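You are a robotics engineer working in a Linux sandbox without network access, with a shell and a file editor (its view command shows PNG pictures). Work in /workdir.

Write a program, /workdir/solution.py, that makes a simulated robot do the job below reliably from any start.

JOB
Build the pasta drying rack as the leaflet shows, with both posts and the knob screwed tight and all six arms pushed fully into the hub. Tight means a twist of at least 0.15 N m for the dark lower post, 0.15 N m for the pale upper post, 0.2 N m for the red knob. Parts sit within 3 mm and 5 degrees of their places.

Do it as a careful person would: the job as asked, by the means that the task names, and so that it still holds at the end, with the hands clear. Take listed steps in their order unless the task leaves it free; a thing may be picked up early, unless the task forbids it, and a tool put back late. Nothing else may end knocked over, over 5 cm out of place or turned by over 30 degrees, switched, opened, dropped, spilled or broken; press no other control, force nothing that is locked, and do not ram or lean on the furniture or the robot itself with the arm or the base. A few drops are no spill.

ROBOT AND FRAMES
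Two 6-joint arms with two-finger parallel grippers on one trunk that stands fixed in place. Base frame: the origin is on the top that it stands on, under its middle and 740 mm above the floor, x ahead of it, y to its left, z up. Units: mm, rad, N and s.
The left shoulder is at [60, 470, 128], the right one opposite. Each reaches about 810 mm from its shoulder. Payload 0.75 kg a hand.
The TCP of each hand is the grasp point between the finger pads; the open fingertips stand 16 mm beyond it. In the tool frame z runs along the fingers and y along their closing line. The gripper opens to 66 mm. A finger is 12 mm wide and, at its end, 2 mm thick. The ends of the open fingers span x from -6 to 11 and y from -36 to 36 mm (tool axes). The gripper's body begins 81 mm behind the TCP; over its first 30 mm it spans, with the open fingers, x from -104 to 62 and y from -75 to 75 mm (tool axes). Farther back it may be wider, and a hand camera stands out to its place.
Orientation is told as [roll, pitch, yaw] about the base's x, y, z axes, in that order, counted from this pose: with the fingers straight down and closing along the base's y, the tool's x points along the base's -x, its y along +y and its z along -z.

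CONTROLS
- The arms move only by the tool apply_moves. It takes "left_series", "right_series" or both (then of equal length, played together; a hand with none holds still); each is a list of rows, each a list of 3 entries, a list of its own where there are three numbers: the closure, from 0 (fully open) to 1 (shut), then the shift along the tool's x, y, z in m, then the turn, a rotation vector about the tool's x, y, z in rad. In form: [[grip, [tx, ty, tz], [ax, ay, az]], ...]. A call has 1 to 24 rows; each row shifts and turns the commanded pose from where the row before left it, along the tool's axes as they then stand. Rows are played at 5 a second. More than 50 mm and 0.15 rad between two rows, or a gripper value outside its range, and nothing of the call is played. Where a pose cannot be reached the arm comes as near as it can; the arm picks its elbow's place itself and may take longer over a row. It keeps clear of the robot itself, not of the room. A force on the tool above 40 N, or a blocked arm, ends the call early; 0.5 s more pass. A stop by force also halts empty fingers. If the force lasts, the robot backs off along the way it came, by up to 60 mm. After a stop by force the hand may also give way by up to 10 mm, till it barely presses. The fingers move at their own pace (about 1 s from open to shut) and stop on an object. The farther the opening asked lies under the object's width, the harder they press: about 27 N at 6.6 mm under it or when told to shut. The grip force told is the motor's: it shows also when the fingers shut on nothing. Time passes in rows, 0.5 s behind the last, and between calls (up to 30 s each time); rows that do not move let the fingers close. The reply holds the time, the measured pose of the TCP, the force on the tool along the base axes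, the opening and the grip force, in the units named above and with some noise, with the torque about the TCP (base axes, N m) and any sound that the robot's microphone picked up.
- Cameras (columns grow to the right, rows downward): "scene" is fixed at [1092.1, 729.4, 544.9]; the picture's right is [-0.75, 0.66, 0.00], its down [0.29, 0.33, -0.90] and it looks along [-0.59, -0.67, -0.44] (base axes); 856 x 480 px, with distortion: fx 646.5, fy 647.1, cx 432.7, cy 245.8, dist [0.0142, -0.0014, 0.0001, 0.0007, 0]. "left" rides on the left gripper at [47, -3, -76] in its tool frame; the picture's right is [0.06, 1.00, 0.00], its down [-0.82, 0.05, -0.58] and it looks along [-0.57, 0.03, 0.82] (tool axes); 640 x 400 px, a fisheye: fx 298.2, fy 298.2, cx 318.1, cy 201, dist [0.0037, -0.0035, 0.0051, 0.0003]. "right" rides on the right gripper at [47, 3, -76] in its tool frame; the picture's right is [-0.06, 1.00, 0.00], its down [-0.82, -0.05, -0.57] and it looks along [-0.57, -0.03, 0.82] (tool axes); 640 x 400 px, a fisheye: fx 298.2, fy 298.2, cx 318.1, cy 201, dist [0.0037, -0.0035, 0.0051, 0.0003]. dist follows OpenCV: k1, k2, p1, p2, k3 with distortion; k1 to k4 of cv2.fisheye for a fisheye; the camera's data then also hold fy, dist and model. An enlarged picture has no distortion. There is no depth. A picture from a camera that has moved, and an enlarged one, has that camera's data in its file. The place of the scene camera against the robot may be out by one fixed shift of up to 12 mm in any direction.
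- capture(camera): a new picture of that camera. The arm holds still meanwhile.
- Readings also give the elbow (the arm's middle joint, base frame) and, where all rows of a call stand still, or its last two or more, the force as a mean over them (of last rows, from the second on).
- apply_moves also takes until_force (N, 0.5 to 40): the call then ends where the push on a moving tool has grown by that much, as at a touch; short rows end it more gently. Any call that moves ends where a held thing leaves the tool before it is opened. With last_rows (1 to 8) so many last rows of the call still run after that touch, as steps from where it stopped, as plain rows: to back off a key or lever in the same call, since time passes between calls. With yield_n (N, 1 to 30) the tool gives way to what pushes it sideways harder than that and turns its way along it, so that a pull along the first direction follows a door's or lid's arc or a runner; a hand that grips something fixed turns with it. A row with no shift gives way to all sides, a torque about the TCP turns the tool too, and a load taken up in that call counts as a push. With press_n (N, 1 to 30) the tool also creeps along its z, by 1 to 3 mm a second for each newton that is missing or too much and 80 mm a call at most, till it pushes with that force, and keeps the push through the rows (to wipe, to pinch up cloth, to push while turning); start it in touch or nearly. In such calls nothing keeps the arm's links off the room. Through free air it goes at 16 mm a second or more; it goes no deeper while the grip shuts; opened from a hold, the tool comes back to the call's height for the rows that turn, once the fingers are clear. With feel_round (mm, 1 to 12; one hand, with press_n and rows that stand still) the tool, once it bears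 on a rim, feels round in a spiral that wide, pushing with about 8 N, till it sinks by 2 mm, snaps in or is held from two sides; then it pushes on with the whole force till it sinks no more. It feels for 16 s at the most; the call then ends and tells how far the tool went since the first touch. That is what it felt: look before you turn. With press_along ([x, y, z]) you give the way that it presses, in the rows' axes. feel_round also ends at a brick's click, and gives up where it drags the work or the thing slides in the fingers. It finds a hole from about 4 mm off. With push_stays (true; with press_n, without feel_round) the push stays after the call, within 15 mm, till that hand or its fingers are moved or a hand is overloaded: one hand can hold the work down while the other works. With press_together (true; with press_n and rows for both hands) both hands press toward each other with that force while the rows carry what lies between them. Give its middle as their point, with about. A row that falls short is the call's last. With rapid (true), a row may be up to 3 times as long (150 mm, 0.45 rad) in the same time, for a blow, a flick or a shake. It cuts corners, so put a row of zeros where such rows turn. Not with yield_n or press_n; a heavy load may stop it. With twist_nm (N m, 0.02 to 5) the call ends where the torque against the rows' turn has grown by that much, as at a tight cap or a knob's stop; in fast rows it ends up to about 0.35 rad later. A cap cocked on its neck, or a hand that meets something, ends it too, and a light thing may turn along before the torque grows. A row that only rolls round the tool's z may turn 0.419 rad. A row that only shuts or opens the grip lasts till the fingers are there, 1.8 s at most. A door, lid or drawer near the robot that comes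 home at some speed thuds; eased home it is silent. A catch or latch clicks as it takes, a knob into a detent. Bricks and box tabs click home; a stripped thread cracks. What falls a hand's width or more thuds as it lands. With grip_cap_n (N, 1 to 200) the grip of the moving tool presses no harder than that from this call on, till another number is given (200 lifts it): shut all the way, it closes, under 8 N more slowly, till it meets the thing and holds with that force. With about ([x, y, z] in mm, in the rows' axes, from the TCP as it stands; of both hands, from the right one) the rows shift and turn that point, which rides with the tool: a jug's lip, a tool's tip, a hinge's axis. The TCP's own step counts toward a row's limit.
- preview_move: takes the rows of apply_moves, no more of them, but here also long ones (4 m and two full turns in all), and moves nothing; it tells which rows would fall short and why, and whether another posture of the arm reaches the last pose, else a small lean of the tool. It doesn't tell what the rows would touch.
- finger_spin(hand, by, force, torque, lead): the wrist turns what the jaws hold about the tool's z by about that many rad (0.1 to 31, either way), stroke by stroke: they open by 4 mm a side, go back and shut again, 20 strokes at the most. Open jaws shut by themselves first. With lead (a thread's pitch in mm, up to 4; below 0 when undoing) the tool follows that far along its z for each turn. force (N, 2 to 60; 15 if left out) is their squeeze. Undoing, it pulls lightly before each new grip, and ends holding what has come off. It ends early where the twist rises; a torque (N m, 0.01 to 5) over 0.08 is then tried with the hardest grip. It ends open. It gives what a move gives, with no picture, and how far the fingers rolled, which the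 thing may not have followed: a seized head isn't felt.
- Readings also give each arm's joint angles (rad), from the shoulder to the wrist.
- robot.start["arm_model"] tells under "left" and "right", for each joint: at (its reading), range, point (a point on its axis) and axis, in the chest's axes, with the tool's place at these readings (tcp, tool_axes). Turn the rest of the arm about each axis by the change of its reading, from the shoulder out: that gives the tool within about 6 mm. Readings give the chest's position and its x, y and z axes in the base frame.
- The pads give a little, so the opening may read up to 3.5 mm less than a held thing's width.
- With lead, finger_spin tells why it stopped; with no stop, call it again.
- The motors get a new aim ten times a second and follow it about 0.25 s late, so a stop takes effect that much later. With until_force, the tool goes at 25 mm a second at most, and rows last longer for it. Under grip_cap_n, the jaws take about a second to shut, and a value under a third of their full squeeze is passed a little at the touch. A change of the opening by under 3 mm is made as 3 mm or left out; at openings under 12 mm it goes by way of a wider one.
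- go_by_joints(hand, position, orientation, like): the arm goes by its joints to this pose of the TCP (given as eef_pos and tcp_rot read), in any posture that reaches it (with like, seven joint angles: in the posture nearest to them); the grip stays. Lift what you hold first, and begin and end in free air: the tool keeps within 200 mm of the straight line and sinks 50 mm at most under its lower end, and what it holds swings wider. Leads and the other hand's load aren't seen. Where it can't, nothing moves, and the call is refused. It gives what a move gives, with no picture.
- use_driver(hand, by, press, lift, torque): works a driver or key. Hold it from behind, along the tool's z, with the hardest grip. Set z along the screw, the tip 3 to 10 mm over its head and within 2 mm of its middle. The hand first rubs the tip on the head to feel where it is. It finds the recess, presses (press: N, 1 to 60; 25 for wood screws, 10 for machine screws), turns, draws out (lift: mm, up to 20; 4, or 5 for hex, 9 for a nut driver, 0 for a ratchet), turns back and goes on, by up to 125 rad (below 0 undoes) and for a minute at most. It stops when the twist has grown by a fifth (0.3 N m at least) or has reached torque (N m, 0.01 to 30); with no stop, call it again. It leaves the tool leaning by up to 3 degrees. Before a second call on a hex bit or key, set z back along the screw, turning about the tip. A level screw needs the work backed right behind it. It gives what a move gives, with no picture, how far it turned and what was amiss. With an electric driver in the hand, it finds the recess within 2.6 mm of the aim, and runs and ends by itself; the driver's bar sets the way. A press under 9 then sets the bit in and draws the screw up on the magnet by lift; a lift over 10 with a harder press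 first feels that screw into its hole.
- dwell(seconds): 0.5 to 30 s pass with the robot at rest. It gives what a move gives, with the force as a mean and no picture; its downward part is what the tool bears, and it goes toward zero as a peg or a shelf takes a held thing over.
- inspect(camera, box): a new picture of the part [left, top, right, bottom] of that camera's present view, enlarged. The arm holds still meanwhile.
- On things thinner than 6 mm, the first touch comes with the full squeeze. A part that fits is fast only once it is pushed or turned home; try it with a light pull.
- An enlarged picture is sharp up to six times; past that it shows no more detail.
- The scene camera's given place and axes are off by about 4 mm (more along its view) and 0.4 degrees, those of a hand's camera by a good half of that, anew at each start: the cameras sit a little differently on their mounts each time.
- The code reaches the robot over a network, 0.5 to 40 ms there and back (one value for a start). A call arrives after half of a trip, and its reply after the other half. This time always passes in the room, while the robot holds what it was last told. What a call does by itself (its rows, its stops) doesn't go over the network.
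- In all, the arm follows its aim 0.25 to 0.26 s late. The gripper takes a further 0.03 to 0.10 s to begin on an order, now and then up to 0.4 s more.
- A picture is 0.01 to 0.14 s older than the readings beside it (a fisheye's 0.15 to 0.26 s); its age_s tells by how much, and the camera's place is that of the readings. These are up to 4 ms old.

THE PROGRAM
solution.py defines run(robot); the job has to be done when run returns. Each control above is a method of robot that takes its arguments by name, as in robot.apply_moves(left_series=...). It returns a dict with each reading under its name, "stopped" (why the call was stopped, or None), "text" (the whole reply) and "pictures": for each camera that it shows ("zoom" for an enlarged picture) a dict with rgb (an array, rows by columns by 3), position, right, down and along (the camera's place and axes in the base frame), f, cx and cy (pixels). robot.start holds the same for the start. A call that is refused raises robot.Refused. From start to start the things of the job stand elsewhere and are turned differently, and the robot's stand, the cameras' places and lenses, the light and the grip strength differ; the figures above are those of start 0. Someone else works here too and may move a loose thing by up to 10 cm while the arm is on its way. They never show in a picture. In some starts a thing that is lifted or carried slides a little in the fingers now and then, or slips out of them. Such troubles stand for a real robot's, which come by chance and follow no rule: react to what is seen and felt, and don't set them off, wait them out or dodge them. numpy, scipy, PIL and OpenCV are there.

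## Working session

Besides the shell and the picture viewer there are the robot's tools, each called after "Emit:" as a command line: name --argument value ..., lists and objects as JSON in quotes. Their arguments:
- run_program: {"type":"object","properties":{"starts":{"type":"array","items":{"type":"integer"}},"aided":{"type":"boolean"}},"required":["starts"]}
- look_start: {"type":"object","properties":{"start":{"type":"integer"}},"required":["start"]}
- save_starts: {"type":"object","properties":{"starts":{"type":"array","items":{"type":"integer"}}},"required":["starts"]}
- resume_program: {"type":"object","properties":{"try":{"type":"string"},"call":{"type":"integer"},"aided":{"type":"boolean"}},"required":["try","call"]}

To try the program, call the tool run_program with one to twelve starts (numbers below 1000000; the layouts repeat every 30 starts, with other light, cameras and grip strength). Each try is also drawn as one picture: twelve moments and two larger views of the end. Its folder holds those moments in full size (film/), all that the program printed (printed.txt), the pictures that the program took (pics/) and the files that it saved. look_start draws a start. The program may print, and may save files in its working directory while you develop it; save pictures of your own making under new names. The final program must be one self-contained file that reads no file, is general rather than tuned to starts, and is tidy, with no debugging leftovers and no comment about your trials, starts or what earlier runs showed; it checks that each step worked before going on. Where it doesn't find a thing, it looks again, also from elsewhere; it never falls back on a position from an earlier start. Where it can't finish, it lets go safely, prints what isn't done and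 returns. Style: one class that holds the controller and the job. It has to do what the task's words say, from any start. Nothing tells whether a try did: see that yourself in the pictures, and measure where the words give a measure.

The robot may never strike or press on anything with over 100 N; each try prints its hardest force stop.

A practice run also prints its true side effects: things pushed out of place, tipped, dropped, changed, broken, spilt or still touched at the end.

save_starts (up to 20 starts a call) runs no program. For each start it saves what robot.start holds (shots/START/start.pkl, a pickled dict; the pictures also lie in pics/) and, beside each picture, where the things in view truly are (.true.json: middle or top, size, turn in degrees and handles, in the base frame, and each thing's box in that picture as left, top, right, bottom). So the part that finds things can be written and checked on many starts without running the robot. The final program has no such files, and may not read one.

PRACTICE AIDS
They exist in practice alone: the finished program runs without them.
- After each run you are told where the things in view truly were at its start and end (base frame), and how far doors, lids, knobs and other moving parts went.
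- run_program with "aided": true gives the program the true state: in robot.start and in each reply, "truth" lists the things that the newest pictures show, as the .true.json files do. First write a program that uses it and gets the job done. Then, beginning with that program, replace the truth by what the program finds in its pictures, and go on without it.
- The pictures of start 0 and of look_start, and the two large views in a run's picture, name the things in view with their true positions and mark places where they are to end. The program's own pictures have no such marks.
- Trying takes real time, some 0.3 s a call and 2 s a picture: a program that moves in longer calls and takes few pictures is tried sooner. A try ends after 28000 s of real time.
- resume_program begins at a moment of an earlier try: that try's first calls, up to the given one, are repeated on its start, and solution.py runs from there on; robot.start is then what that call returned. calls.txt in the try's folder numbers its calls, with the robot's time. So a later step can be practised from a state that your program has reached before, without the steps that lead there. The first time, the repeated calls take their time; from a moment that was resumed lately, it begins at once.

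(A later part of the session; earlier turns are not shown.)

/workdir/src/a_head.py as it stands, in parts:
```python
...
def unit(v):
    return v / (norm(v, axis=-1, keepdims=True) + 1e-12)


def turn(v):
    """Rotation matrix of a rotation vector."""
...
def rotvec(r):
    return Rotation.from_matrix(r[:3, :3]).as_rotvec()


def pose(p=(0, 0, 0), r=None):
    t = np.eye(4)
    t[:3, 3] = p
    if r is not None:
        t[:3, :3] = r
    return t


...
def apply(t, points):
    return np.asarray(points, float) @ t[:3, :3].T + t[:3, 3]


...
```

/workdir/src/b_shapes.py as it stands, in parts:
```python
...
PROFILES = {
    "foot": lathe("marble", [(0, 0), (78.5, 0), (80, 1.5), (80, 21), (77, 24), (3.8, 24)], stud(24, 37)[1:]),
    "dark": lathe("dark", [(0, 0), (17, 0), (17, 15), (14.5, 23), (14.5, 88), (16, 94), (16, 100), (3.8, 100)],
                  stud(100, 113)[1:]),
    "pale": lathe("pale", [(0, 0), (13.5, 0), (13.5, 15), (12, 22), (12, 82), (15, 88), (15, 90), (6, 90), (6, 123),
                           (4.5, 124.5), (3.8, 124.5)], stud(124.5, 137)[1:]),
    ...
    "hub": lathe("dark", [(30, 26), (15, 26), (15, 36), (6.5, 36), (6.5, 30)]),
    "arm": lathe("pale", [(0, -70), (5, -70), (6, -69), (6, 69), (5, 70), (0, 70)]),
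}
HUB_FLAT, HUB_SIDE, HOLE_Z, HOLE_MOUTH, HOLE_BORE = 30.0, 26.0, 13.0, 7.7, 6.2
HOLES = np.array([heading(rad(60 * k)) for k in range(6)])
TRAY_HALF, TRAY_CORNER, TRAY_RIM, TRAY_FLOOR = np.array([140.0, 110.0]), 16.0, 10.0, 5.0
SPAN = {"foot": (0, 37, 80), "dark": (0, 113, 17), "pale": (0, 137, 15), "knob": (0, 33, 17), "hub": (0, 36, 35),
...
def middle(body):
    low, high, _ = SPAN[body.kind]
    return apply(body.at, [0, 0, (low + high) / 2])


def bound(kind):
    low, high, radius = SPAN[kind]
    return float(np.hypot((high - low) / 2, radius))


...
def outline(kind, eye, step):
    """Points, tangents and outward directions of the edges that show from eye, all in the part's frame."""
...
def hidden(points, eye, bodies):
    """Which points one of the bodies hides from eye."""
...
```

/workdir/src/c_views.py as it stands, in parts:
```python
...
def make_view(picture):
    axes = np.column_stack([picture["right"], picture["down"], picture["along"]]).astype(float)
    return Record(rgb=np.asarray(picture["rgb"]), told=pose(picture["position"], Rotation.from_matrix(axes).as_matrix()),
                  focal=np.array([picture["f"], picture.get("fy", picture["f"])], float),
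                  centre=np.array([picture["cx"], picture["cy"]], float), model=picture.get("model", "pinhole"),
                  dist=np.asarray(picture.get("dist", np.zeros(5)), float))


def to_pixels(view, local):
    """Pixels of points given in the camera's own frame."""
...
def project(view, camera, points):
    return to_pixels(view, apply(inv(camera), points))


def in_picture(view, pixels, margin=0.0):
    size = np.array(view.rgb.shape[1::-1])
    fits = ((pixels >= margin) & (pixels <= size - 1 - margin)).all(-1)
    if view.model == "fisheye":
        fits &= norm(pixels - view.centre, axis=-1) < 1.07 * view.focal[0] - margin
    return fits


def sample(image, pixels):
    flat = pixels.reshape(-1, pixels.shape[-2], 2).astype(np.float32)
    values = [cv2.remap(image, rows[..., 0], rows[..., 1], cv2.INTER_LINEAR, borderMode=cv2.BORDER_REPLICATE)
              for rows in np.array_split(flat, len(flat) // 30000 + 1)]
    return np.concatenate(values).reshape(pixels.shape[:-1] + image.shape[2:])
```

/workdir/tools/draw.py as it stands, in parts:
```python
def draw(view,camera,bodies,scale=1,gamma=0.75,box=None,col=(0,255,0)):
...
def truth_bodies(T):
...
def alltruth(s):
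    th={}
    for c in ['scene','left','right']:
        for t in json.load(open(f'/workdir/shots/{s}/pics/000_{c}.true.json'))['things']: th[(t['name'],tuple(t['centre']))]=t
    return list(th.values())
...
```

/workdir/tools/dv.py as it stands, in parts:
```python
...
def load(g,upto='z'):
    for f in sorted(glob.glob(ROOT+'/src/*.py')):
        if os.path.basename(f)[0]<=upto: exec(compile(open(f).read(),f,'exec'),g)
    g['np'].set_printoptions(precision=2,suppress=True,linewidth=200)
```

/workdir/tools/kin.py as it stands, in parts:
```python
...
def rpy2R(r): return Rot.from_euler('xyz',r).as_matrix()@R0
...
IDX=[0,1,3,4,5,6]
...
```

View /workdir/scratch/a.jpg

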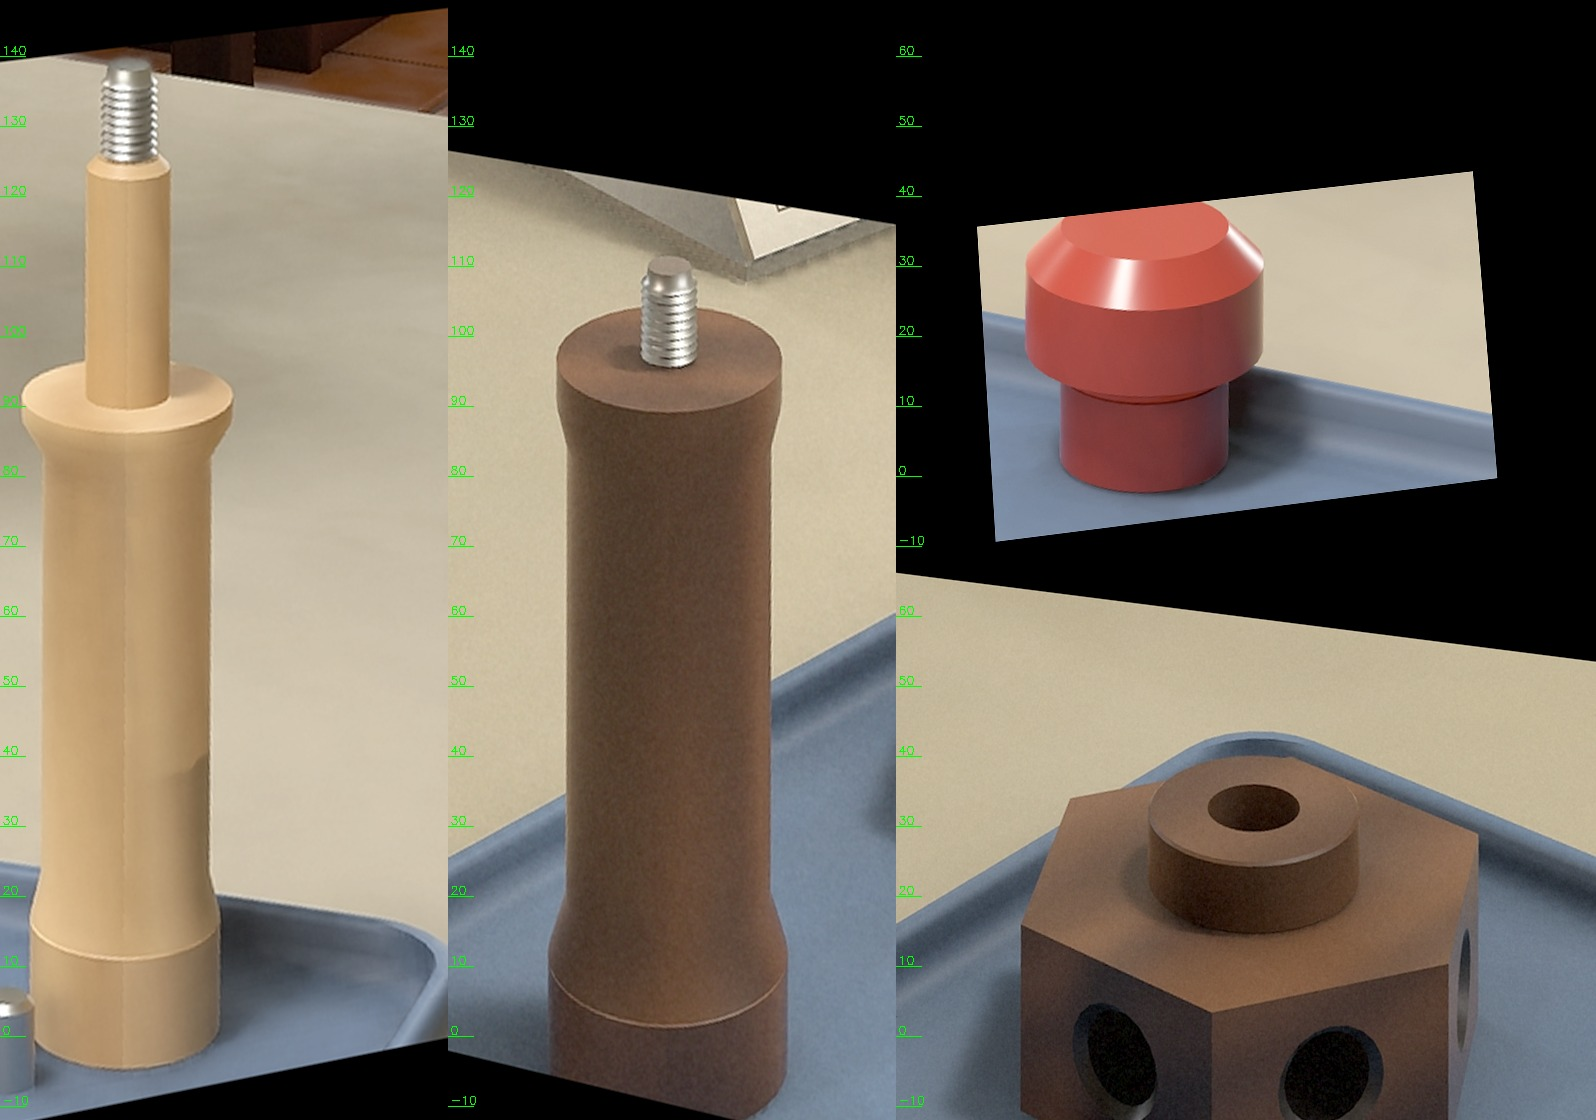

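```bash
cd /workdir; python3 - <<'E'
s=open('src/c_views.py').read()
i=s.index('def sample(')
s=s[:i]+'''def sample(image, pixels):
    flat = pixels.reshape(-1, 2).astype(np.float32)
    grid = np.pad(flat, ((0, -len(flat) % 512 or 512), (0, 0))).reshape(-1, 512, 2)
    values = cv2.remap(image, grid, None, cv2.INTER_LINEAR, borderMode=cv2.BORDER_REPLICATE)
    return values.reshape((-1,) + image.shape[2:])[:len(flat)].reshape(pixels.shape[:-1] + image.shape[2:])

'''
open('src/c_views.py','w').write(s)
E
python3 scratch/col.py && python3 -c "
import cv2; im=cv2.imread('scratch/a.jpg'); cv2.imwrite('scratch/a.jpg',cv2.resize(im,None,fx=0.8,fy=0.8,interpolation=cv2.INTER_AREA))"
```

```text
0 scene [216. 198. 161.]; 0 left [215. 194. 154.]; 1 scene [194. 177. 140.]; 1 left [178. 161. 130.]; 2 scene [214. 194. 155.]; 2 left [205. 185. 148.]; 3 scene [193. 176. 141.]; 3 left [221. 201. 167.]; 4 scene [180. 164. 134.]; 4 left [189. 174. 145.]; 5 scene [206. 181. 143.]; 5 left [190. 171. 138.]; 6 scene [197. 178. 142.]; 6 left [209. 199. 172.]; 7 scene [193. 176. 144.]; 7 left [192. 174. 140.]; 8 scene [197. 185. 153.]; 8 left [184. 167. 133.]; 9 scene [194. 175. 142.]; 9 left [158. 163. 174.]; 10 scene [197. 180. 147.]; 10 left [190. 169. 134.]; 11 scene [195. 177. 145.]; 11 left [231. 219. 180.]; 12 scene [177. 162. 131.]; 12 left [193. 176. 143.]; 13 scene [191. 175. 143.]; 13 left [206. 190. 156.]; 14 scene [196. 174. 139.]; 14 left [181. 160. 127.]; 15 scene [202. 186. 154.]; 15 left [190. 177. 145.]; 16 scene [176. 160. 129.]; 16 left [187. 174. 145.]; 17 scene [202. 185. 149.]; 17 left [184. 160. 129.]; 18 scene [205. 197. 169.]; 18 left [201. 183. 151.]; 19 scene [174. 171. 142.]; 19 left [160. 145. 116.]; 
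```

View /workdir/scratch/a.jpg

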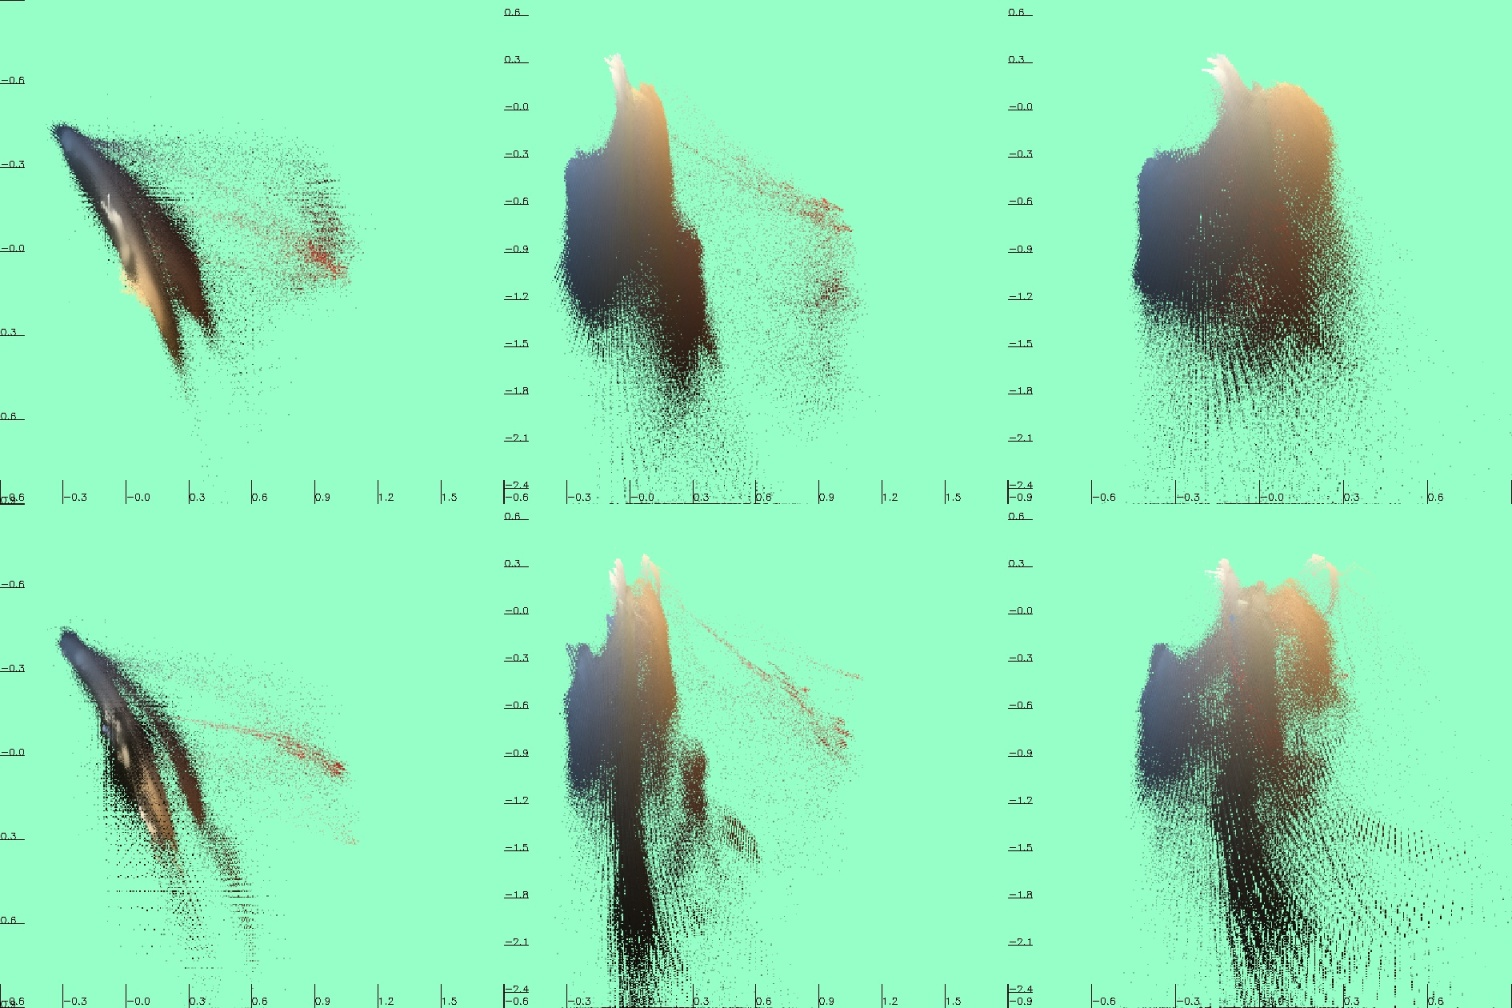

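```bash
cd /workdir; cat >> src/c_views.py <<'E'

# Colours as (ln red/green, ln green/blue, ln brightness) against the table's: mean, spread, slope of first on second.
COLOURS = [
    ("table", (0.0, 0.0, -0.05), (0.018, 0.03, 0.22), 0.3),
    ("table", (0.01, 0.02, -0.6), (0.025, 0.06, 0.35), 0.3),
    ("marble", (-0.05, -0.12, 0.1), (0.022, 0.04, 0.25), 0.3),
    ("marble", (-0.03, -0.06, -0.3), (0.022, 0.05, 0.3), 0.3),
    ("blue", (-0.25, -0.37, -0.7), (0.04, 0.07, 0.4), 0.6),
    ("pale", (0.11, 0.14, -0.1), (0.03, 0.07, 0.3), 0.45),
    ("pale", (0.17, 0.23, -0.6), (0.035, 0.1, 0.3), 0.45),
    ("dark", (0.28, 0.05, -1.2), (0.05, 0.14, 0.4), 0.4),
    ("red", (0.9, 0.0, -0.9), (0.18, 0.14, 0.5), 0.0),
    ("black", (-0.03, -0.03, -1.6), (0.04, 0.12, 0.5), 0.3),
]
MATERIALS = ["table", "marble", "blue", "pale", "dark", "red", "black"]


def colour_coordinates(rgb, table):
    v = np.log(rgb + np.float32(4)) - np.log(table + 4).astype(np.float32)
    return v[..., 0] - v[..., 1], v[..., 1] - v[..., 2], v @ np.float32([0.3, 0.5, 0.2])


def read_picture(view, table):
    """Adds to a view the chance of each material at each pixel, and the image in which edges are sought."""
    a, b, y = colour_coordinates(cv2.GaussianBlur(view.rgb.astype(np.float32), (0, 0), 0.8), table)
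    noise = 0.012 * np.exp(-np.clip(y, -2.5, 0) * 0.8)
    chance = {name: 0 for name in MATERIALS}
    for name, mean, spread, slope in COLOURS:
        sa, sb = np.hypot(spread[0], noise), np.hypot(spread[1], noise)
        d = ((a - mean[0] - slope * (b - mean[1])) / sa) ** 2 + ((b - mean[1]) / sb) ** 2 + ((y - mean[2]) / spread[2]) ** 2
        chance[name] = chance[name] + (1 + d / 12) ** -7 / (sa * sb * spread[2])
    total = sum(chance.values()) + 0.5
    view.chance = {name: (value / total).astype(np.float32) for name, value in chance.items()}
    v = np.log(view.rgb.astype(np.float32) + 25)
    view.tones = cv2.GaussianBlur(v + 1.5 * (v - v.mean(2, keepdims=True)), (0, 0), 0.6)
    return view

E
cat > src/d_fit.py <<'E'

# ---------------------------------------------------------------- fitting outlines to pictures

def link(at, shift=0.0, tilt=0.0):
    """An uncertain pose: the spread of its place (mm) and of its turn (degrees), along its own axes."""
    return Record(at=at.copy(), prior=at.copy(), sigma=np.r_[np.ones(3) * shift, np.ones(3) * rad(tilt)])


def chained(links):
    t = np.eye(4)
    for item in links:
        t = t @ item.at
    return t


def model(kind, *links, search=0.0, fitted=True):
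    """A part whose pose is a chain of links; search is how far (mm) it may lie from there, seen across the view."""
    return Record(kind=kind, links=links, at=chained(links), search=search, fitted=fitted)


def visible_outline(view, body, bodies):
    camera = chained(view.links)
    eye = camera[:3, 3]
    distance = max(norm(middle(body) - eye), 40.0)
    scale = view.focal[0] / distance
    edge = outline(body.kind, apply(inv(body.at), eye), max(5.0 / scale, bound(body.kind) / 45))
    world = apply(body.at, edge.point)
    pixel = project(view, camera, world)
    keep = in_picture(view, pixel, 4) & (unit(world - eye) @ camera[:3, 2] > 0.3)
    keep[keep] = ~hidden(world[keep], eye, bodies)
    if keep.sum() < 6:
        return None
    world, pixel = world[keep], pixel[keep]
    along, out = (project(view, camera, world + 0.05 * d[keep] @ body.at[:3, :3].T) - pixel
                  for d in (edge.tangent, edge.outward))
    along = unit(along)
    normal = np.column_stack([along[:, 1], -along[:, 0]])
    normal *= np.where((normal * out).sum(1) < 0, -1, 1)[:, None]
    beside = world + unit(edge.outward[keep]) @ body.at[:3, :3].T * 1.2
    backed = hidden(eye + (beside - eye) * 3, eye, [b for b in bodies if b.kind == body.kind])
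    return Record(view=view, body=body, point=edge.point[keep], pixel=pixel, along=along, normal=normal, scale=scale,
                  rim=edge.rim[keep] & ~backed, material=edge.material[keep])


def material_chance(view, materials, pixels):
    result = np.full(pixels.shape[:-1], 0.5, np.float32)
    for name in set(materials) - {"steel"}:
        result[materials == name] = sample(view.chance[name], pixels[materials == name])
    return result


def best_shift(seen, radius):
    """The shift in the picture that best lays the outline on the part's colour."""
    use = np.flatnonzero(seen.rim & (seen.material != "steel"))
    if len(use) < 6:
        return None
    use = use[::len(use) // 120 + 1]
    best, step = np.zeros(2), max(radius / 12, 1.0)
    for span in (radius, 1.5 * step):
        steps = np.arange(-np.ceil(span / step), np.ceil(span / step) + 1) * step
        shifts = best + np.stack(np.meshgrid(steps, steps), -1).reshape(-1, 2)
        at = seen.pixel[use, None] + shifts
        depth = seen.normal[use, None] * min(max(step, 1.5), max(3 * seen.scale, 1.5))
        gain = (material_chance(seen.view, seen.material[use], at - depth)
                - material_chance(seen.view, seen.material[use], at + depth))
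        score = gain.mean(0) * (1 - 0.25 * ((shifts / radius) ** 2).sum(1))
        best, step = shifts[score.argmax()], max(step / 4, 0.7)
    return best if score.max() > 0.1 else None


def find_edges(seen, span):
    """For each outline point the offset along its normal to the likeliest edge, and how sure that is."""
    steps = np.arange(-span - 4, span + 4.01, 0.5)
    line = seen.pixel[:, None] + seen.normal[:, None] * steps[:, None]
    tones = sum(sample(seen.view.tones, line + seen.along[:, None] * k) for k in (-1.5, 0, 1.5)) / 3
    own = material_chance(seen.view, seen.material, line)
    finger = sample(seen.view.chance["black"], line)
    slope = norm(tones[:, 9:-7] - tones[:, 7:-9], axis=2)
    within, beyond = ((own[:, a:a + slope.shape[1]] + own[:, b:b + slope.shape[1]]) / 2 for a, b in ((1, 4), (12, 15)))
    covered = finger[:, 3:3 + slope.shape[1]]
    beyond = np.where(seen.rim[:, None], 1 - 0.8 * beyond, 0.3 + 0.7 * beyond)
    offsets = steps[8:-8]
    quality = slope ** 2 / (slope ** 2 + 0.035 ** 2) * np.minimum(0.15 + 1.5 * within, 1) * beyond * (1 - 0.8 * covered)
    quality[:, 1:-1] *= (slope[:, 1:-1] >= slope[:, 2:]) & (slope[:, 1:-1] >= slope[:, :-2])
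    quality[:, [0, -1]] = 0
    pick = np.clip((quality * slope ** 0.3 * np.exp(-(offsets / span) ** 2)).argmax(1), 1, len(offsets) - 2)
    rows = np.arange(len(pick))
    left, mid, right = (slope[rows, pick + k] for k in (-1, 0, 1))
    refined = np.clip(0.25 * (right - left) / np.maximum(2 * mid - left - right, 1e-6), -0.25, 0.25)
    return offsets[pick] + refined, quality[rows, pick] * np.where(seen.material == "steel", 0.5, 1.0)


def solve(matches, links, rounds=3):
    """Moves the links so that outline points meet their edges (robust Gauss-Newton); returns the information matrix."""
    sigma = np.concatenate([item.sigma for item in links])
    free = sigma > 0
    column = {id(item): 6 * i for i, item in enumerate(links)}
    for _ in range(rounds):
        drift = np.concatenate([np.r_[(inv(item.prior) @ item.at)[:3, 3], rotvec(inv(item.prior) @ item.at)]
                                for item in links])
        information = np.diag(1 / sigma[free] ** 2)
        pull = -drift[free] / sigma[free] ** 2
        for seen in matches:
            camera = chained(seen.view.links)
            world = apply(chained(seen.body.links), seen.point)
            local = apply(inv(camera), world)
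            pixel = to_pixels(seen.view, local)
            miss = ((seen.target - pixel) * seen.normal).sum(1)
            slope = np.column_stack([((to_pixels(seen.view, local + 0.01 * e) - pixel) * seen.normal).sum(1) / 0.01
                                     for e in np.eye(3)]) @ camera[:3, :3].T
            jacobian = np.zeros((len(miss), len(sigma)))
            for sign, chain in ((1, seen.body.links), (-1, seen.view.links)):
                for i, item in enumerate(chain):
                    if id(item) in column:
                        t, c = chained(chain[:i + 1]), column[id(item)]
                        jacobian[:, c:c + 3] += sign * slope @ t[:3, :3]
                        jacobian[:, c + 3:c + 6] += sign * np.cross(world - t[:3, 3], slope) @ t[:3, :3]
            jacobian = jacobian[:, free]
            weight = seen.weight / (1 + (miss / seen.slack) ** 2) ** 2
            information += jacobian.T @ (jacobian * weight[:, None])
            pull += jacobian.T @ (weight * miss)
        step = np.zeros(len(sigma))
        step[free] = np.linalg.solve(information, pull)
        for item, d in zip(links, step.reshape(-1, 6)):
            item.at = item.at @ pose(d[:3], turn(d[3:]))
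    covariance = np.zeros((len(sigma), len(sigma)))
    covariance[np.ix_(free, free)] = np.linalg.inv(information)
    for i, item in enumerate(links):
        item.covariance = covariance[6 * i:6 * i + 6, 6 * i:6 * i + 6]


def fit(views, bodies, spans=(10, 6, 4, 2.5, 2)):
    """Fits all uncertain links of the views and bodies; gives each body the share of its outline that was found."""
    links = list({id(item): item for owner in views + bodies for item in owner.links if item.sigma.any()}.values())

    def outlines():
        for body in bodies:
            body.at = chained(body.links)
        found = (visible_outline(view, body, bodies) for view in views for body in bodies if body.fitted)
        return [seen for seen in found if seen is not None]

    matches = []
    for seen in outlines():
        radius = (seen.body.search + view_search(seen)) * seen.scale
        shift = best_shift(seen, radius) if radius > 4 else None
        if shift is not None:
            seen.target, seen.slack = seen.pixel + shift, max(radius / 2, 6.0)
            seen.weight = np.full(len(seen.pixel), 8 / len(seen.pixel) / max(3.0, seen.scale) ** 2)
            matches.append(seen)
    if matches:
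        solve(matches, links, 5)
    for span in spans:
        matches = outlines()
        for seen in matches:
            seen.offset, seen.quality = find_edges(seen, span)
            seen.target = seen.pixel + seen.normal * seen.offset[:, None]
            noise = np.hypot(0.3, 0.1 * seen.scale) + 0.25 * (span - 2)
            seen.slack = max(0.8 * span, 2.5 * noise)
            seen.weight = seen.quality * min(1.0, 50 / len(seen.pixel)) / noise ** 2
        solve(matches, links)
    for body in bodies:
        body.at = chained(body.links)
        body.support = {}
    for seen in matches:
        miss = ((seen.target - project(seen.view, chained(seen.view.links), apply(seen.body.at, seen.point)))
                * seen.normal).sum(1)
        good = (seen.quality > 0.3) & (np.abs(miss) < max(1.0, 0.3 * seen.scale))
        open_to_view = sample(seen.view.chance["black"], seen.pixel - 3 * seen.normal) < 0.5
        seen.body.support[id(seen.view)] = (int(good.sum()), int((open_to_view | good).sum()), len(good))
    return matches


def view_search(seen):
    return getattr(seen.view, "search", 0.0) * seen.view.focal[0] / seen.scale

E
cat > scratch/t1.py <<'E'
import sys; sys.path.insert(0,'tools'); import dv; dv.load(globals()); exec(open('tools/draw.py').read())
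import time
def table_colour(v):
    g=np.mgrid[345:690:4,-450:450:4].reshape(2,-1).T; G=np.c_[g,np.zeros(len(g))]
    u=project(v,v.told,G); px=sample(v.rgb,u[in_picture(v,u,3)]).astype(float)
    l=np.log(px+4); ok=(px.max(1)>100)&(l[:,0]-l[:,2]>0.1)&(l[:,0]-l[:,1]<0.2)
    return np.median(px[ok],0)
if __name__=='__main__':
  ims=[]
  for s in (0,1,7):
    L=pickle.load(open(f'runs/005_start{s}/log.pkl','rb'))
    tab=table_colour(make_view(L[0]['pics']['scene']))
    z=[read_picture(make_view(l['pics']['zoom']),tab) for l in L if 'zoom' in l['pics']][:7]
    cam=link(z[0].told,12,0.4)
    for v in z: v.links=[cam]; v.search=0.02
    B=[model(b.kind,link(b.at,0.4,(0,0,0) if b.kind in('foot','dark','knob','pale') else (0,0,0.4) if b.kind!='arm' else (0.4,0,0))) for b in truth_bodies(alltruth(s))]
    t=time.time(); M=fit(z,B); print('t',time.time()-t,'cam',cam.at[:3,3]-cam.prior[:3,3],np.degrees(rotvec(inv(cam.prior)@cam.at)))
    for b in B: print(b.kind,b.at[:3,3]-b.links[0].prior[:3,3],list(b.support.values()))
    if s==0: ims=[draw(v,cam.at,B) for v in z]
  cv2.imwrite('scratch/a.jpg',np.vstack([np.hstack([ims[0],ims[1]]),np.hstack([ims[2],ims[5]])]),[1,90])
E
python3 scratch/t1.py
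```

```text
t 1.0670251846313477 cam [ -0.46 -11.11  -4.13] [-0.19  0.27  0.57]
foot [ 0.17 -0.23  0.01] [(253, 339, 396), (123, 205, 218), (33, 33, 33)]
hub [ 0.13 -0.11 -0.16] [(568, 670, 759), (174, 201, 201), (196, 225, 252)]
arm [ 0.13  0.79 -0.22] [(142, 169, 169), (114, 132, 132)]
arm [-0.17  0.02 -0.08] [(37, 60, 60), (21, 21, 21), (111, 134, 134)]
arm [ 0.16  0.45 -0.2 ] [(45, 45, 45), (117, 137, 137)]
arm [ 0.36 -0.3   0.01] [(113, 138, 138)]
arm [ 0.14  0.23 -0.25] [(121, 143, 143)]
arm [-0.   -0.15  0.12] [(115, 142, 142)]
dark [-0.15 -0.48 -0.2 ] [(30, 33, 44), (233, 285, 298), (122, 147, 147)]
knob [-0.21  0.24 -0.81] [(108, 162, 162), (275, 448, 448), (65, 88, 88)]
tray [-0.56 -0.43  1.79] [(11, 11, 11), (26, 45, 45), (0, 9, 9), (57, 82, 82)]
t 1.340301513671875 cam [-0.1   5.4   1.15] [-0.01 -0.28 -0.18]
foot [ 0.72  0.01 -0.15] [(239, 309, 411), (150, 195, 195), (149, 253, 272)]
hub [ 0.72  0.   -0.1 ] [(496, 597, 753), (301, 387, 477), (157, 195, 239)]
arm [ 0.04 -0.29 -0.55] [(100, 151, 151), (125, 230, 230), (86, 140, 140)]
arm [ 0.08 -0.23 -0.52] [(16, 21, 21), (43, 55, 55), (116, 137, 137)]
arm [ 0.01 -0.26 -0.66] [(127, 162, 162), (166, 230, 230), (112, 139, 139)]
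arm [ 0.14 -0.04 -0.33] [(119, 143, 143)]
arm [ 0.03 -0.24 -0.7 ] [(72, 101, 101), (66, 97, 97), (114, 143, 143)]
arm [ 0.07 -0.36 -0.56] [(127, 148, 148)]
dark [-0.33  0.15 -0.55] [(54, 60, 60), (199, 274, 274), (132, 158, 158)]
knob [-0.28  0.34 -0.55] [(8, 17, 17), (126, 172, 172), (303, 405, 405), (66, 94, 94)]
tray [-0.36  0.34  2.5 ] [(34, 38, 38), (39, 59, 59), (19, 20, 20), (52, 75, 75)]
tray [-0.83  0.57  2.18] [(25, 26, 26), (31, 32, 32), (66, 72, 72)]
t 1.10439133644104 cam [-4.04  7.66 -0.23] [-0.22  0.39 -0.12]
foot [ 1.    0.05 -0.06] [(248, 328, 409), (226, 283, 287)]
hub [-0.25 -0.26 -0.29] [(26, 26, 26), (495, 686, 757), (167, 264, 264), (151, 204, 231)]
arm [ 0.28  0.3  -0.54] [(26, 26, 26), (127, 144, 144)]
arm [-0.36  0.34 -0.64] [(74, 109, 109), (70, 120, 120)]
arm [ 0.1   0.42 -0.4 ] [(124, 151, 151)]
arm [ 0.68 -0.35 -0.23] [(6, 13, 13), (64, 121, 121)]
arm [ 0.44  0.23 -0.59] [(133, 160, 160)]
arm [ 0.42 -0.09 -0.49] [(17, 35, 35), (67, 124, 124)]
dark [-0.55 -0.4  -0.46] [(34, 41, 41), (208, 244, 244), (56, 60, 60)]
pale [-0.46  0.72 -0.45] [(234, 292, 292), (116, 122, 122)]
knob [-0.79  0.22 -0.59] [(86, 130, 130), (278, 449, 449), (72, 102, 102)]
tray [-0.25 -0.67  2.4 ] [(18, 21, 21), (8, 9, 9), (66, 72, 72)]
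tray [-0.24 -0.52  2.35] [(39, 39, 39), (37, 37, 37), (66, 69, 69)]
```

View /workdir/scratch/a.jpg

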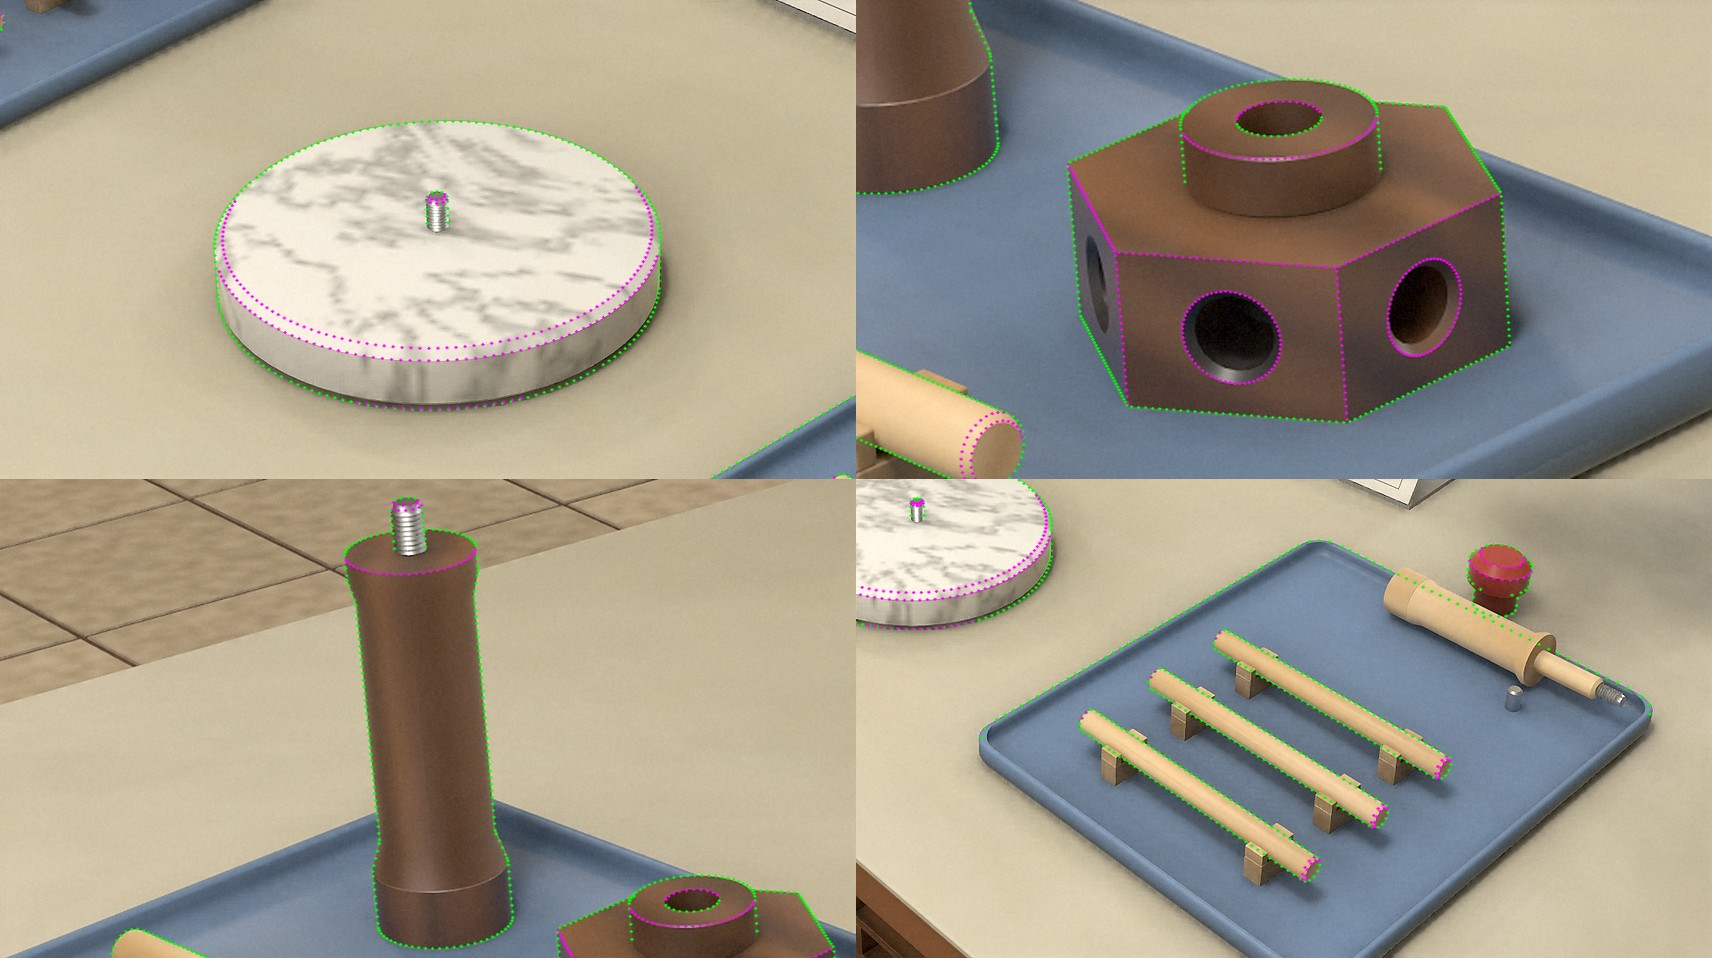

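```bash
cd /workdir; sed -i 's/np.array(\[140.0, 110.0\]), 16.0, 10.0, 5.0/np.array([140.0, 110.0]), 16.0, 13.0, 5.0/; s/\[(0, 0), (78.5, 0), (80, 1.5), (80, 21), (77, 24), (3.8, 24)\]/[(0, 3), (80, 3), (80, 22), (78, 24), (3.8, 24)]/' src/b_shapes.py
cat > scratch/t2.py <<'E'
exec(open('scratch/t1.py').read().split("if __name__")[0])
from collections import defaultdict
G=defaultdict(list); Z=defaultdict(list)
for s in (0,1,7):
    L=pickle.load(open(f'runs/005_start{s}/log.pkl','rb'))
    tab=table_colour(make_view(L[0]['pics']['scene']))
    z=[read_picture(make_view(l['pics']['zoom']),tab) for l in L if 'zoom' in l['pics']][:7]
    cam=link(z[0].told,12,0.4)
    for v in z: v.links=[cam]; v.search=0.02
    B=[model(b.kind,link(b.at,(0.4,0.4,0.4 if b.kind!='foot' else 0.01) ,(0,0,0) if b.kind in('foot','dark','knob','pale') else (0,0,0.4) if b.kind!='arm' else (0.4,0,0))) for b in truth_bodies(alltruth(s))]
    M=fit(z,B)
    for b in B: Z[b.kind].append(b.at[2,3])
    for m in M:
        if m.scale<1.5 and m.body.kind!='tray': continue
        o,q=find_edges(m,4); cam_=chained(m.view.links)
        miss=o+((m.pixel-project(m.view,cam_,apply(m.body.at,m.point)))*m.normal).sum(1)
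        P=m.point; r=np.hypot(P[:,0],P[:,1])
        for i in np.flatnonzero(q>0.4):
            k=m.body.kind
            if k=='tray': key=(k,round(abs(P[i,0])/70),round(abs(P[i,1])/55))
            elif k=='hub' and r[i]>16: key=(k,'hole' if abs(P[i,2]-13)<8 and r[i]<32 else 'top' if P[i,2]>25.9 else 'bot' if P[i,2]<0.1 else 'vert',bool(m.rim[i]))
            else:
                pr=np.array([x[:2] for x in PROFILES[k]]); d=np.hypot(pr[:,0]-r[i],pr[:,1]-P[i,2]); j=d.argmin()
                if d[j]<0.01: key=(k,'ring',*map(float,pr[j]),'V' if abs(m.normal[i,1])>0.7 else 'H')
                else: key=(k,'side',float(pr[pr[:,1]<=P[i,2]][-1,1]))
            G[key].append(miss[i]/m.scale)
for k in sorted(G,key=str):
    if len(G[k])>20: print(*k,len(G[k]),'%.2f +-%.2f'%(np.median(G[k]),np.median(np.abs(G[k]-np.median(G[k])))),end=' | ')
print({k:np.round(np.mean(v),2) for k,v in Z.items()})
E
python3 scratch/t2.py
```

```text
arm ring 5.0 -70.0 H 78 -0.00 +-0.15 | arm ring 5.0 -70.0 V 85 -0.10 +-0.16 | arm ring 5.0 70.0 H 103 0.09 +-0.22 | arm ring 5.0 70.0 V 46 -0.17 +-0.13 | arm ring 6.0 -69.0 H 105 -0.19 +-0.24 | arm ring 6.0 -69.0 V 125 -0.21 +-0.22 | arm ring 6.0 69.0 H 91 -0.10 +-0.29 | arm ring 6.0 69.0 V 75 -0.19 +-0.27 | arm side -69.0 2464 0.04 +-0.05 | dark ring 16.0 100.0 H 39 -0.03 +-0.03 | dark ring 16.0 100.0 V 215 -0.03 +-0.03 | dark ring 17.0 0.0 H 31 -0.11 +-0.07 | dark ring 17.0 0.0 V 94 -0.05 +-0.07 | dark side 0.0 90 -0.09 +-0.06 | dark side 15.0 63 0.12 +-0.10 | dark side 23.0 444 -0.07 +-0.07 | dark side 88.0 37 0.00 +-0.08 | dark side 94.0 31 -0.02 +-0.08 | foot ring 78.0 24.0 H 144 -0.69 +-0.40 | foot ring 78.0 24.0 V 523 0.11 +-0.18 | foot ring 80.0 22.0 H 135 -0.10 +-0.13 | foot ring 80.0 22.0 V 210 0.35 +-0.20 | foot ring 80.0 3.0 H 31 -0.51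 +-0.22 | foot side 3.0 63 -0.04 +-0.11 | hub bot True 356 -0.02 +-0.06 | hub hole False 231 0.09 +-0.15 | hub ring 15.0 36.0 H 87 0.04 +-0.20 | hub ring 15.0 36.0 V 458 -0.19 +-0.14 | hub ring 6.5 36.0 H 47 0.02 +-0.07 | hub ring 6.5 36.0 V 203 0.03 +-0.05 | hub side 26.0 48 -0.07 +-0.17 | hub side 30.0 73 -0.09 +-0.13 | hub top False 493 -0.02 +-0.05 | hub top True 430 0.04 +-0.06 | hub vert False 178 0.01 +-0.06 | hub vert True 183 0.02 +-0.05 | knob ring 12.0 0.0 H 32 -0.16 +-0.12 | knob ring 12.0 0.0 V 153 -0.10 +-0.05 | knob ring 12.0 33.0 H 75 0.00 +-0.07 | knob ring 12.0 33.0 V 361 -0.03 +-0.05 | knob ring 17.0 18.0 H 40 0.00 +-0.18 | knob ring 17.0 18.0 V 94 0.10 +-0.28 | knob ring 17.0 28.0 H 89 -0.05 +-0.06 | knob ring 17.0 28.0 V 272 0.04 +-0.07 | knob side 0.0 87 -0.12 +-0.09 | knob side 14.0 43 0.13 +-0.36 | knob side 18.0 92 -0.09 +-0.06 | knob side 28.0 87 -0.09 +-0.02 | pale ring 13.5 0.0 V 32 0.00 +-0.04 | pale ring 15.0 90.0 V 62 0.03 +-0.03 | pale side 0.0 27 0.19 +-0.07 | pale side 22.0 122 -0.02 +-0.07 | pale side 90.0 45 -0.01 +-0.03 | tray 0 2 68 0.02 +-0.03 | tray 1 2 138 0.02 +-0.03 | tray 2 0 94 0.00 +-0.04 | tray 2 1 169 0.01 +-0.05 | tray 2 2 143 0.02 +-0.07 | {'foot': np.float64(-0.0), 'hub': np.float64(5.26), 'arm': np.float64(23.09), 'dark': np.float64(5.06), 'knob': np.float64(1.6), 'tray': np.float64(0.27), 'pale': np.float64(5.12)}
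```

```bash
cd /workdir; sed -i 's/(80, 22), (78, 24)/(80, 21.5), (77.5, 24)/; s/(0, -70), (5, -70), (6, -69), (6, 69), (5, 70), (0, 70)/(0, -70), (4.9, -70), (6, -68.8), (6, 68.8), (4.9, 70), (0, 70)/; s/16.0, 13.0, 5.0/16.0, 13.2, 5.0/; s/HOLE_BORE = 30.0, 26.0, 13.0, 7.7, 6.2/HOLE_BORE = 30.0, 26.0, 13.0, 7.8, 6.2/' src/b_shapes.py
cat > scratch/t3.py <<'E'
exec(open('scratch/t1.py').read().split("if __name__")[0])
from kin import rpy2R,IDX
out=[];ims=[]
for s in (0,1,7):
    L=pickle.load(open(f'runs/005_start{s}/log.pkl','rb'))
    tab=table_colour(make_view(L[0]['pics']['scene']))
    z=[read_picture(make_view(l['pics']['zoom']),tab) for l in L if 'zoom' in l['pics']][:7]
    cam=link(z[0].told,12,0.4)
    for v in z: v.links=[cam]; v.search=0.02
    T=alltruth(s)+[t for t in L[40]['truth']+L[80]['truth']+L[20]['truth'] if 'tray' in t['name']]
    T=list({(t['name'],tuple(t['centre'])):t for t in T}.values())
    B=[model(b.kind,link(b.at,(0.4,0.4,0.05) if b.kind!='arm' else (0.05,0.4,0.4),(0,0,0) if b.kind in('foot','dark','knob','pale') else (0,0,0.4) if b.kind!='arm' else (0.4,0,0))) for b in truth_bodies(T)]
    fit(z,B)
    B=[model(b.kind,link(b.at)) for b in B]
    corr={'left':np.eye(4),'right':np.eye(4)}
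    for i,l in enumerate(L):
        if l['call']!='capture': continue
        h=l['kw']['camera']; v=make_view(l['pics'][h]); read_picture(v,table_colour(v)); r=L[i-1]
        tool=pose(r[h+'_eef_pos'],rpy2R(r[h+'_tcp_rot']))
        best=None
        for c0 in (np.eye(4),corr[h]):
            c=link(v.told@c0,6,3); v.links=[c]; v.search=0.13
            fit([v],B); fit([v],B,(6,3,2)) if setattr(v,'search',0.03) is None else 0
            g=np.sum([x for b in B for x in b.support.values()],0)
            if best is None or g[0]>best[0][0]: best=(g,c)
        g,c=best; sd=np.sqrt(np.diag(c.covariance))
        true=c.at@inv(v.told)@tool
        if g[0]/g[1]>0.6: corr[h]=inv(v.told)@c.at
        q=np.array(r[h+'_joint angles'])[IDX]
        out.append(dict(s=s,h=h,q=q,tool=tool,true=true,cam=c.at,told=v.told,cov=c.covariance,g=g,F=r[h+'_ft_force'],T=r[h+'_torque'],am=L[0]['arm_model'][h]))
        if s==0 and i%4==0 or s==7 and i%8==0: print(s,h,'q',q,'dp',true[:3,3]-tool[:3,3],'dr',np.degrees(rotvec(true@inv(tool))),g,'sd %.2f %.2f'%(sd[:3].max(),np.degrees(sd[3:].max())))
        if s==1 and i%12==0: ims.append(draw(v,c.at,B))
pickle.dump(out,open('scratch/cal.pkl','wb'))
cv2.imwrite('scratch/a.jpg',np.vstack([np.hstack(ims[:2]),np.hstack(ims[-2:])]),[1,90])
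print(np.round([o['g'][0]/o['g'][1] for o in out],1))
E
time python3 scratch/t3.py
```

```text
0 left q [ 0.67  0.35  1.18  0.    1.61 -0.36] dp [1.71 5.01 0.6 ] dr [ 3.14 -0.8  -1.42] [527 751 755] sd 0.20 0.03
0 left q [ 0.34  0.56  0.94  0.01  1.65 -1.23] dp [0.95 1.92 2.23] dr [ 3.26  0.83 -1.21] [508 675 694] sd 0.16 0.03
0 left q [ 0.16  0.82  0.5  -0.05  2.09  2.78] dp [-1.56 -1.19  2.9 ] dr [ 2.94  1.95 -0.38] [131 170 208] sd 0.45 0.08
0 left q [ 0.14  0.23  1.37 -0.05  1.81  0.67] dp [-0.48  4.51  3.39] dr [ 2.91  0.92 -1.42] [135 162 319] sd 0.73 0.15
0 right q [ 0.68  0.36  1.19 -0.01  1.61 -0.36] dp [-0.34 -2.78 -1.54] dr [ 0.83  1.64 -6.02] [495 685 841] sd 0.16 0.02
0 right q [ 0.35  0.56  0.95 -0.02  1.64 -1.22] dp [-1.25 -1.87 -1.95] dr [ 1.21  1.2  -5.94] [553 802 908] sd 0.14 0.03
0 right q [ 0.16  0.78  0.56 -0.07  2.08  2.82] dp [-0.17 -6.32 -0.85] dr [ 0.33  0.59 -5.69] [203 251 275] sd 0.24 0.06
0 right q [ 0.15  0.24  1.37 -0.07  1.82  0.7 ] dp [ 0.27 -1.74 -3.05] dr [ 0.01  0.35 -6.  ] [177 264 383] sd 0.28 0.06
7 left q [ 0.34  0.56  0.95  0.01  1.63 -1.23] dp [-0.15 -1.41 -0.12] dr [-0.39 -1.89  0.58] [523 713 745] sd 0.14 0.03
7 right q [ 0.68  0.36  1.18 -0.02  1.61 -0.36] dp [-2.17  2.16 -4.41] dr [-2.05 -4.82  0.26] [346 494 575] sd 0.33 0.05
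7 right q [0.44 0.11 1.57 0.05 1.84 1.09] dp [-2.4  0.3 -4.5] dr [-3.46 -3.64  0.86] [231 307 479] sd 0.25 0.05
7 right q [ 0.84  0.01  1.48 -0.26  1.93  1.35] dp [ 0.    5.08 -0.27] dr [-1.79 -4.6   0.3 ] [258 379 476] sd 0.32 0.05
[0.7 0.6 0.7 0.7 0.7 0.7 0.8 0.8 0.8 0.6 0.8 0.9 0.7 0.8 0.7 0.8 0.7 0.8 0.7 0.7 0.7 0.8 0.6 0.6 0.7 0.6 0.7 0.7 0.7 0.8 0.8 0.7 0.8 0.8 0.8 0.7 0.6 0.7 0.7 0.6 0.5 0.6 0.6 0.7 0.8 0.7 0.7 0.8 0.8
 0.6 0.8 0.8 0.8 0.8 0.8 0.8 0.8 0.8 0.7 0.7 0.8 0.7 0.7 0.7 0.7 0.7 0.7 0.6 0.7 0.8 0.7 0.8 0.8 0.7 0.8 0.6 0.8 0.8 0.8 0.6 0.6 0.7 0.6 0.6 0.7 0.7 0.7 0.6 0.7 0.7 0.8 0.7 0.7 0.6 0.7 0.8 0.8 0.6
 0.8 0.8 0.8 0.7 0.7 0.8 0.6 0.7 0.7 0.7 0.6 0.7 0.6 0.6 0.8 0.7 0.7 0.8 0.8 0.8 0.8 0.8 0.8 0.8 0.8 0.8 0.7 0.6 0.7 0.8 0.7 0.8 0.5 0.7]
real	1m34.151s
user	1m35.965s
sys	0m0.551s
```

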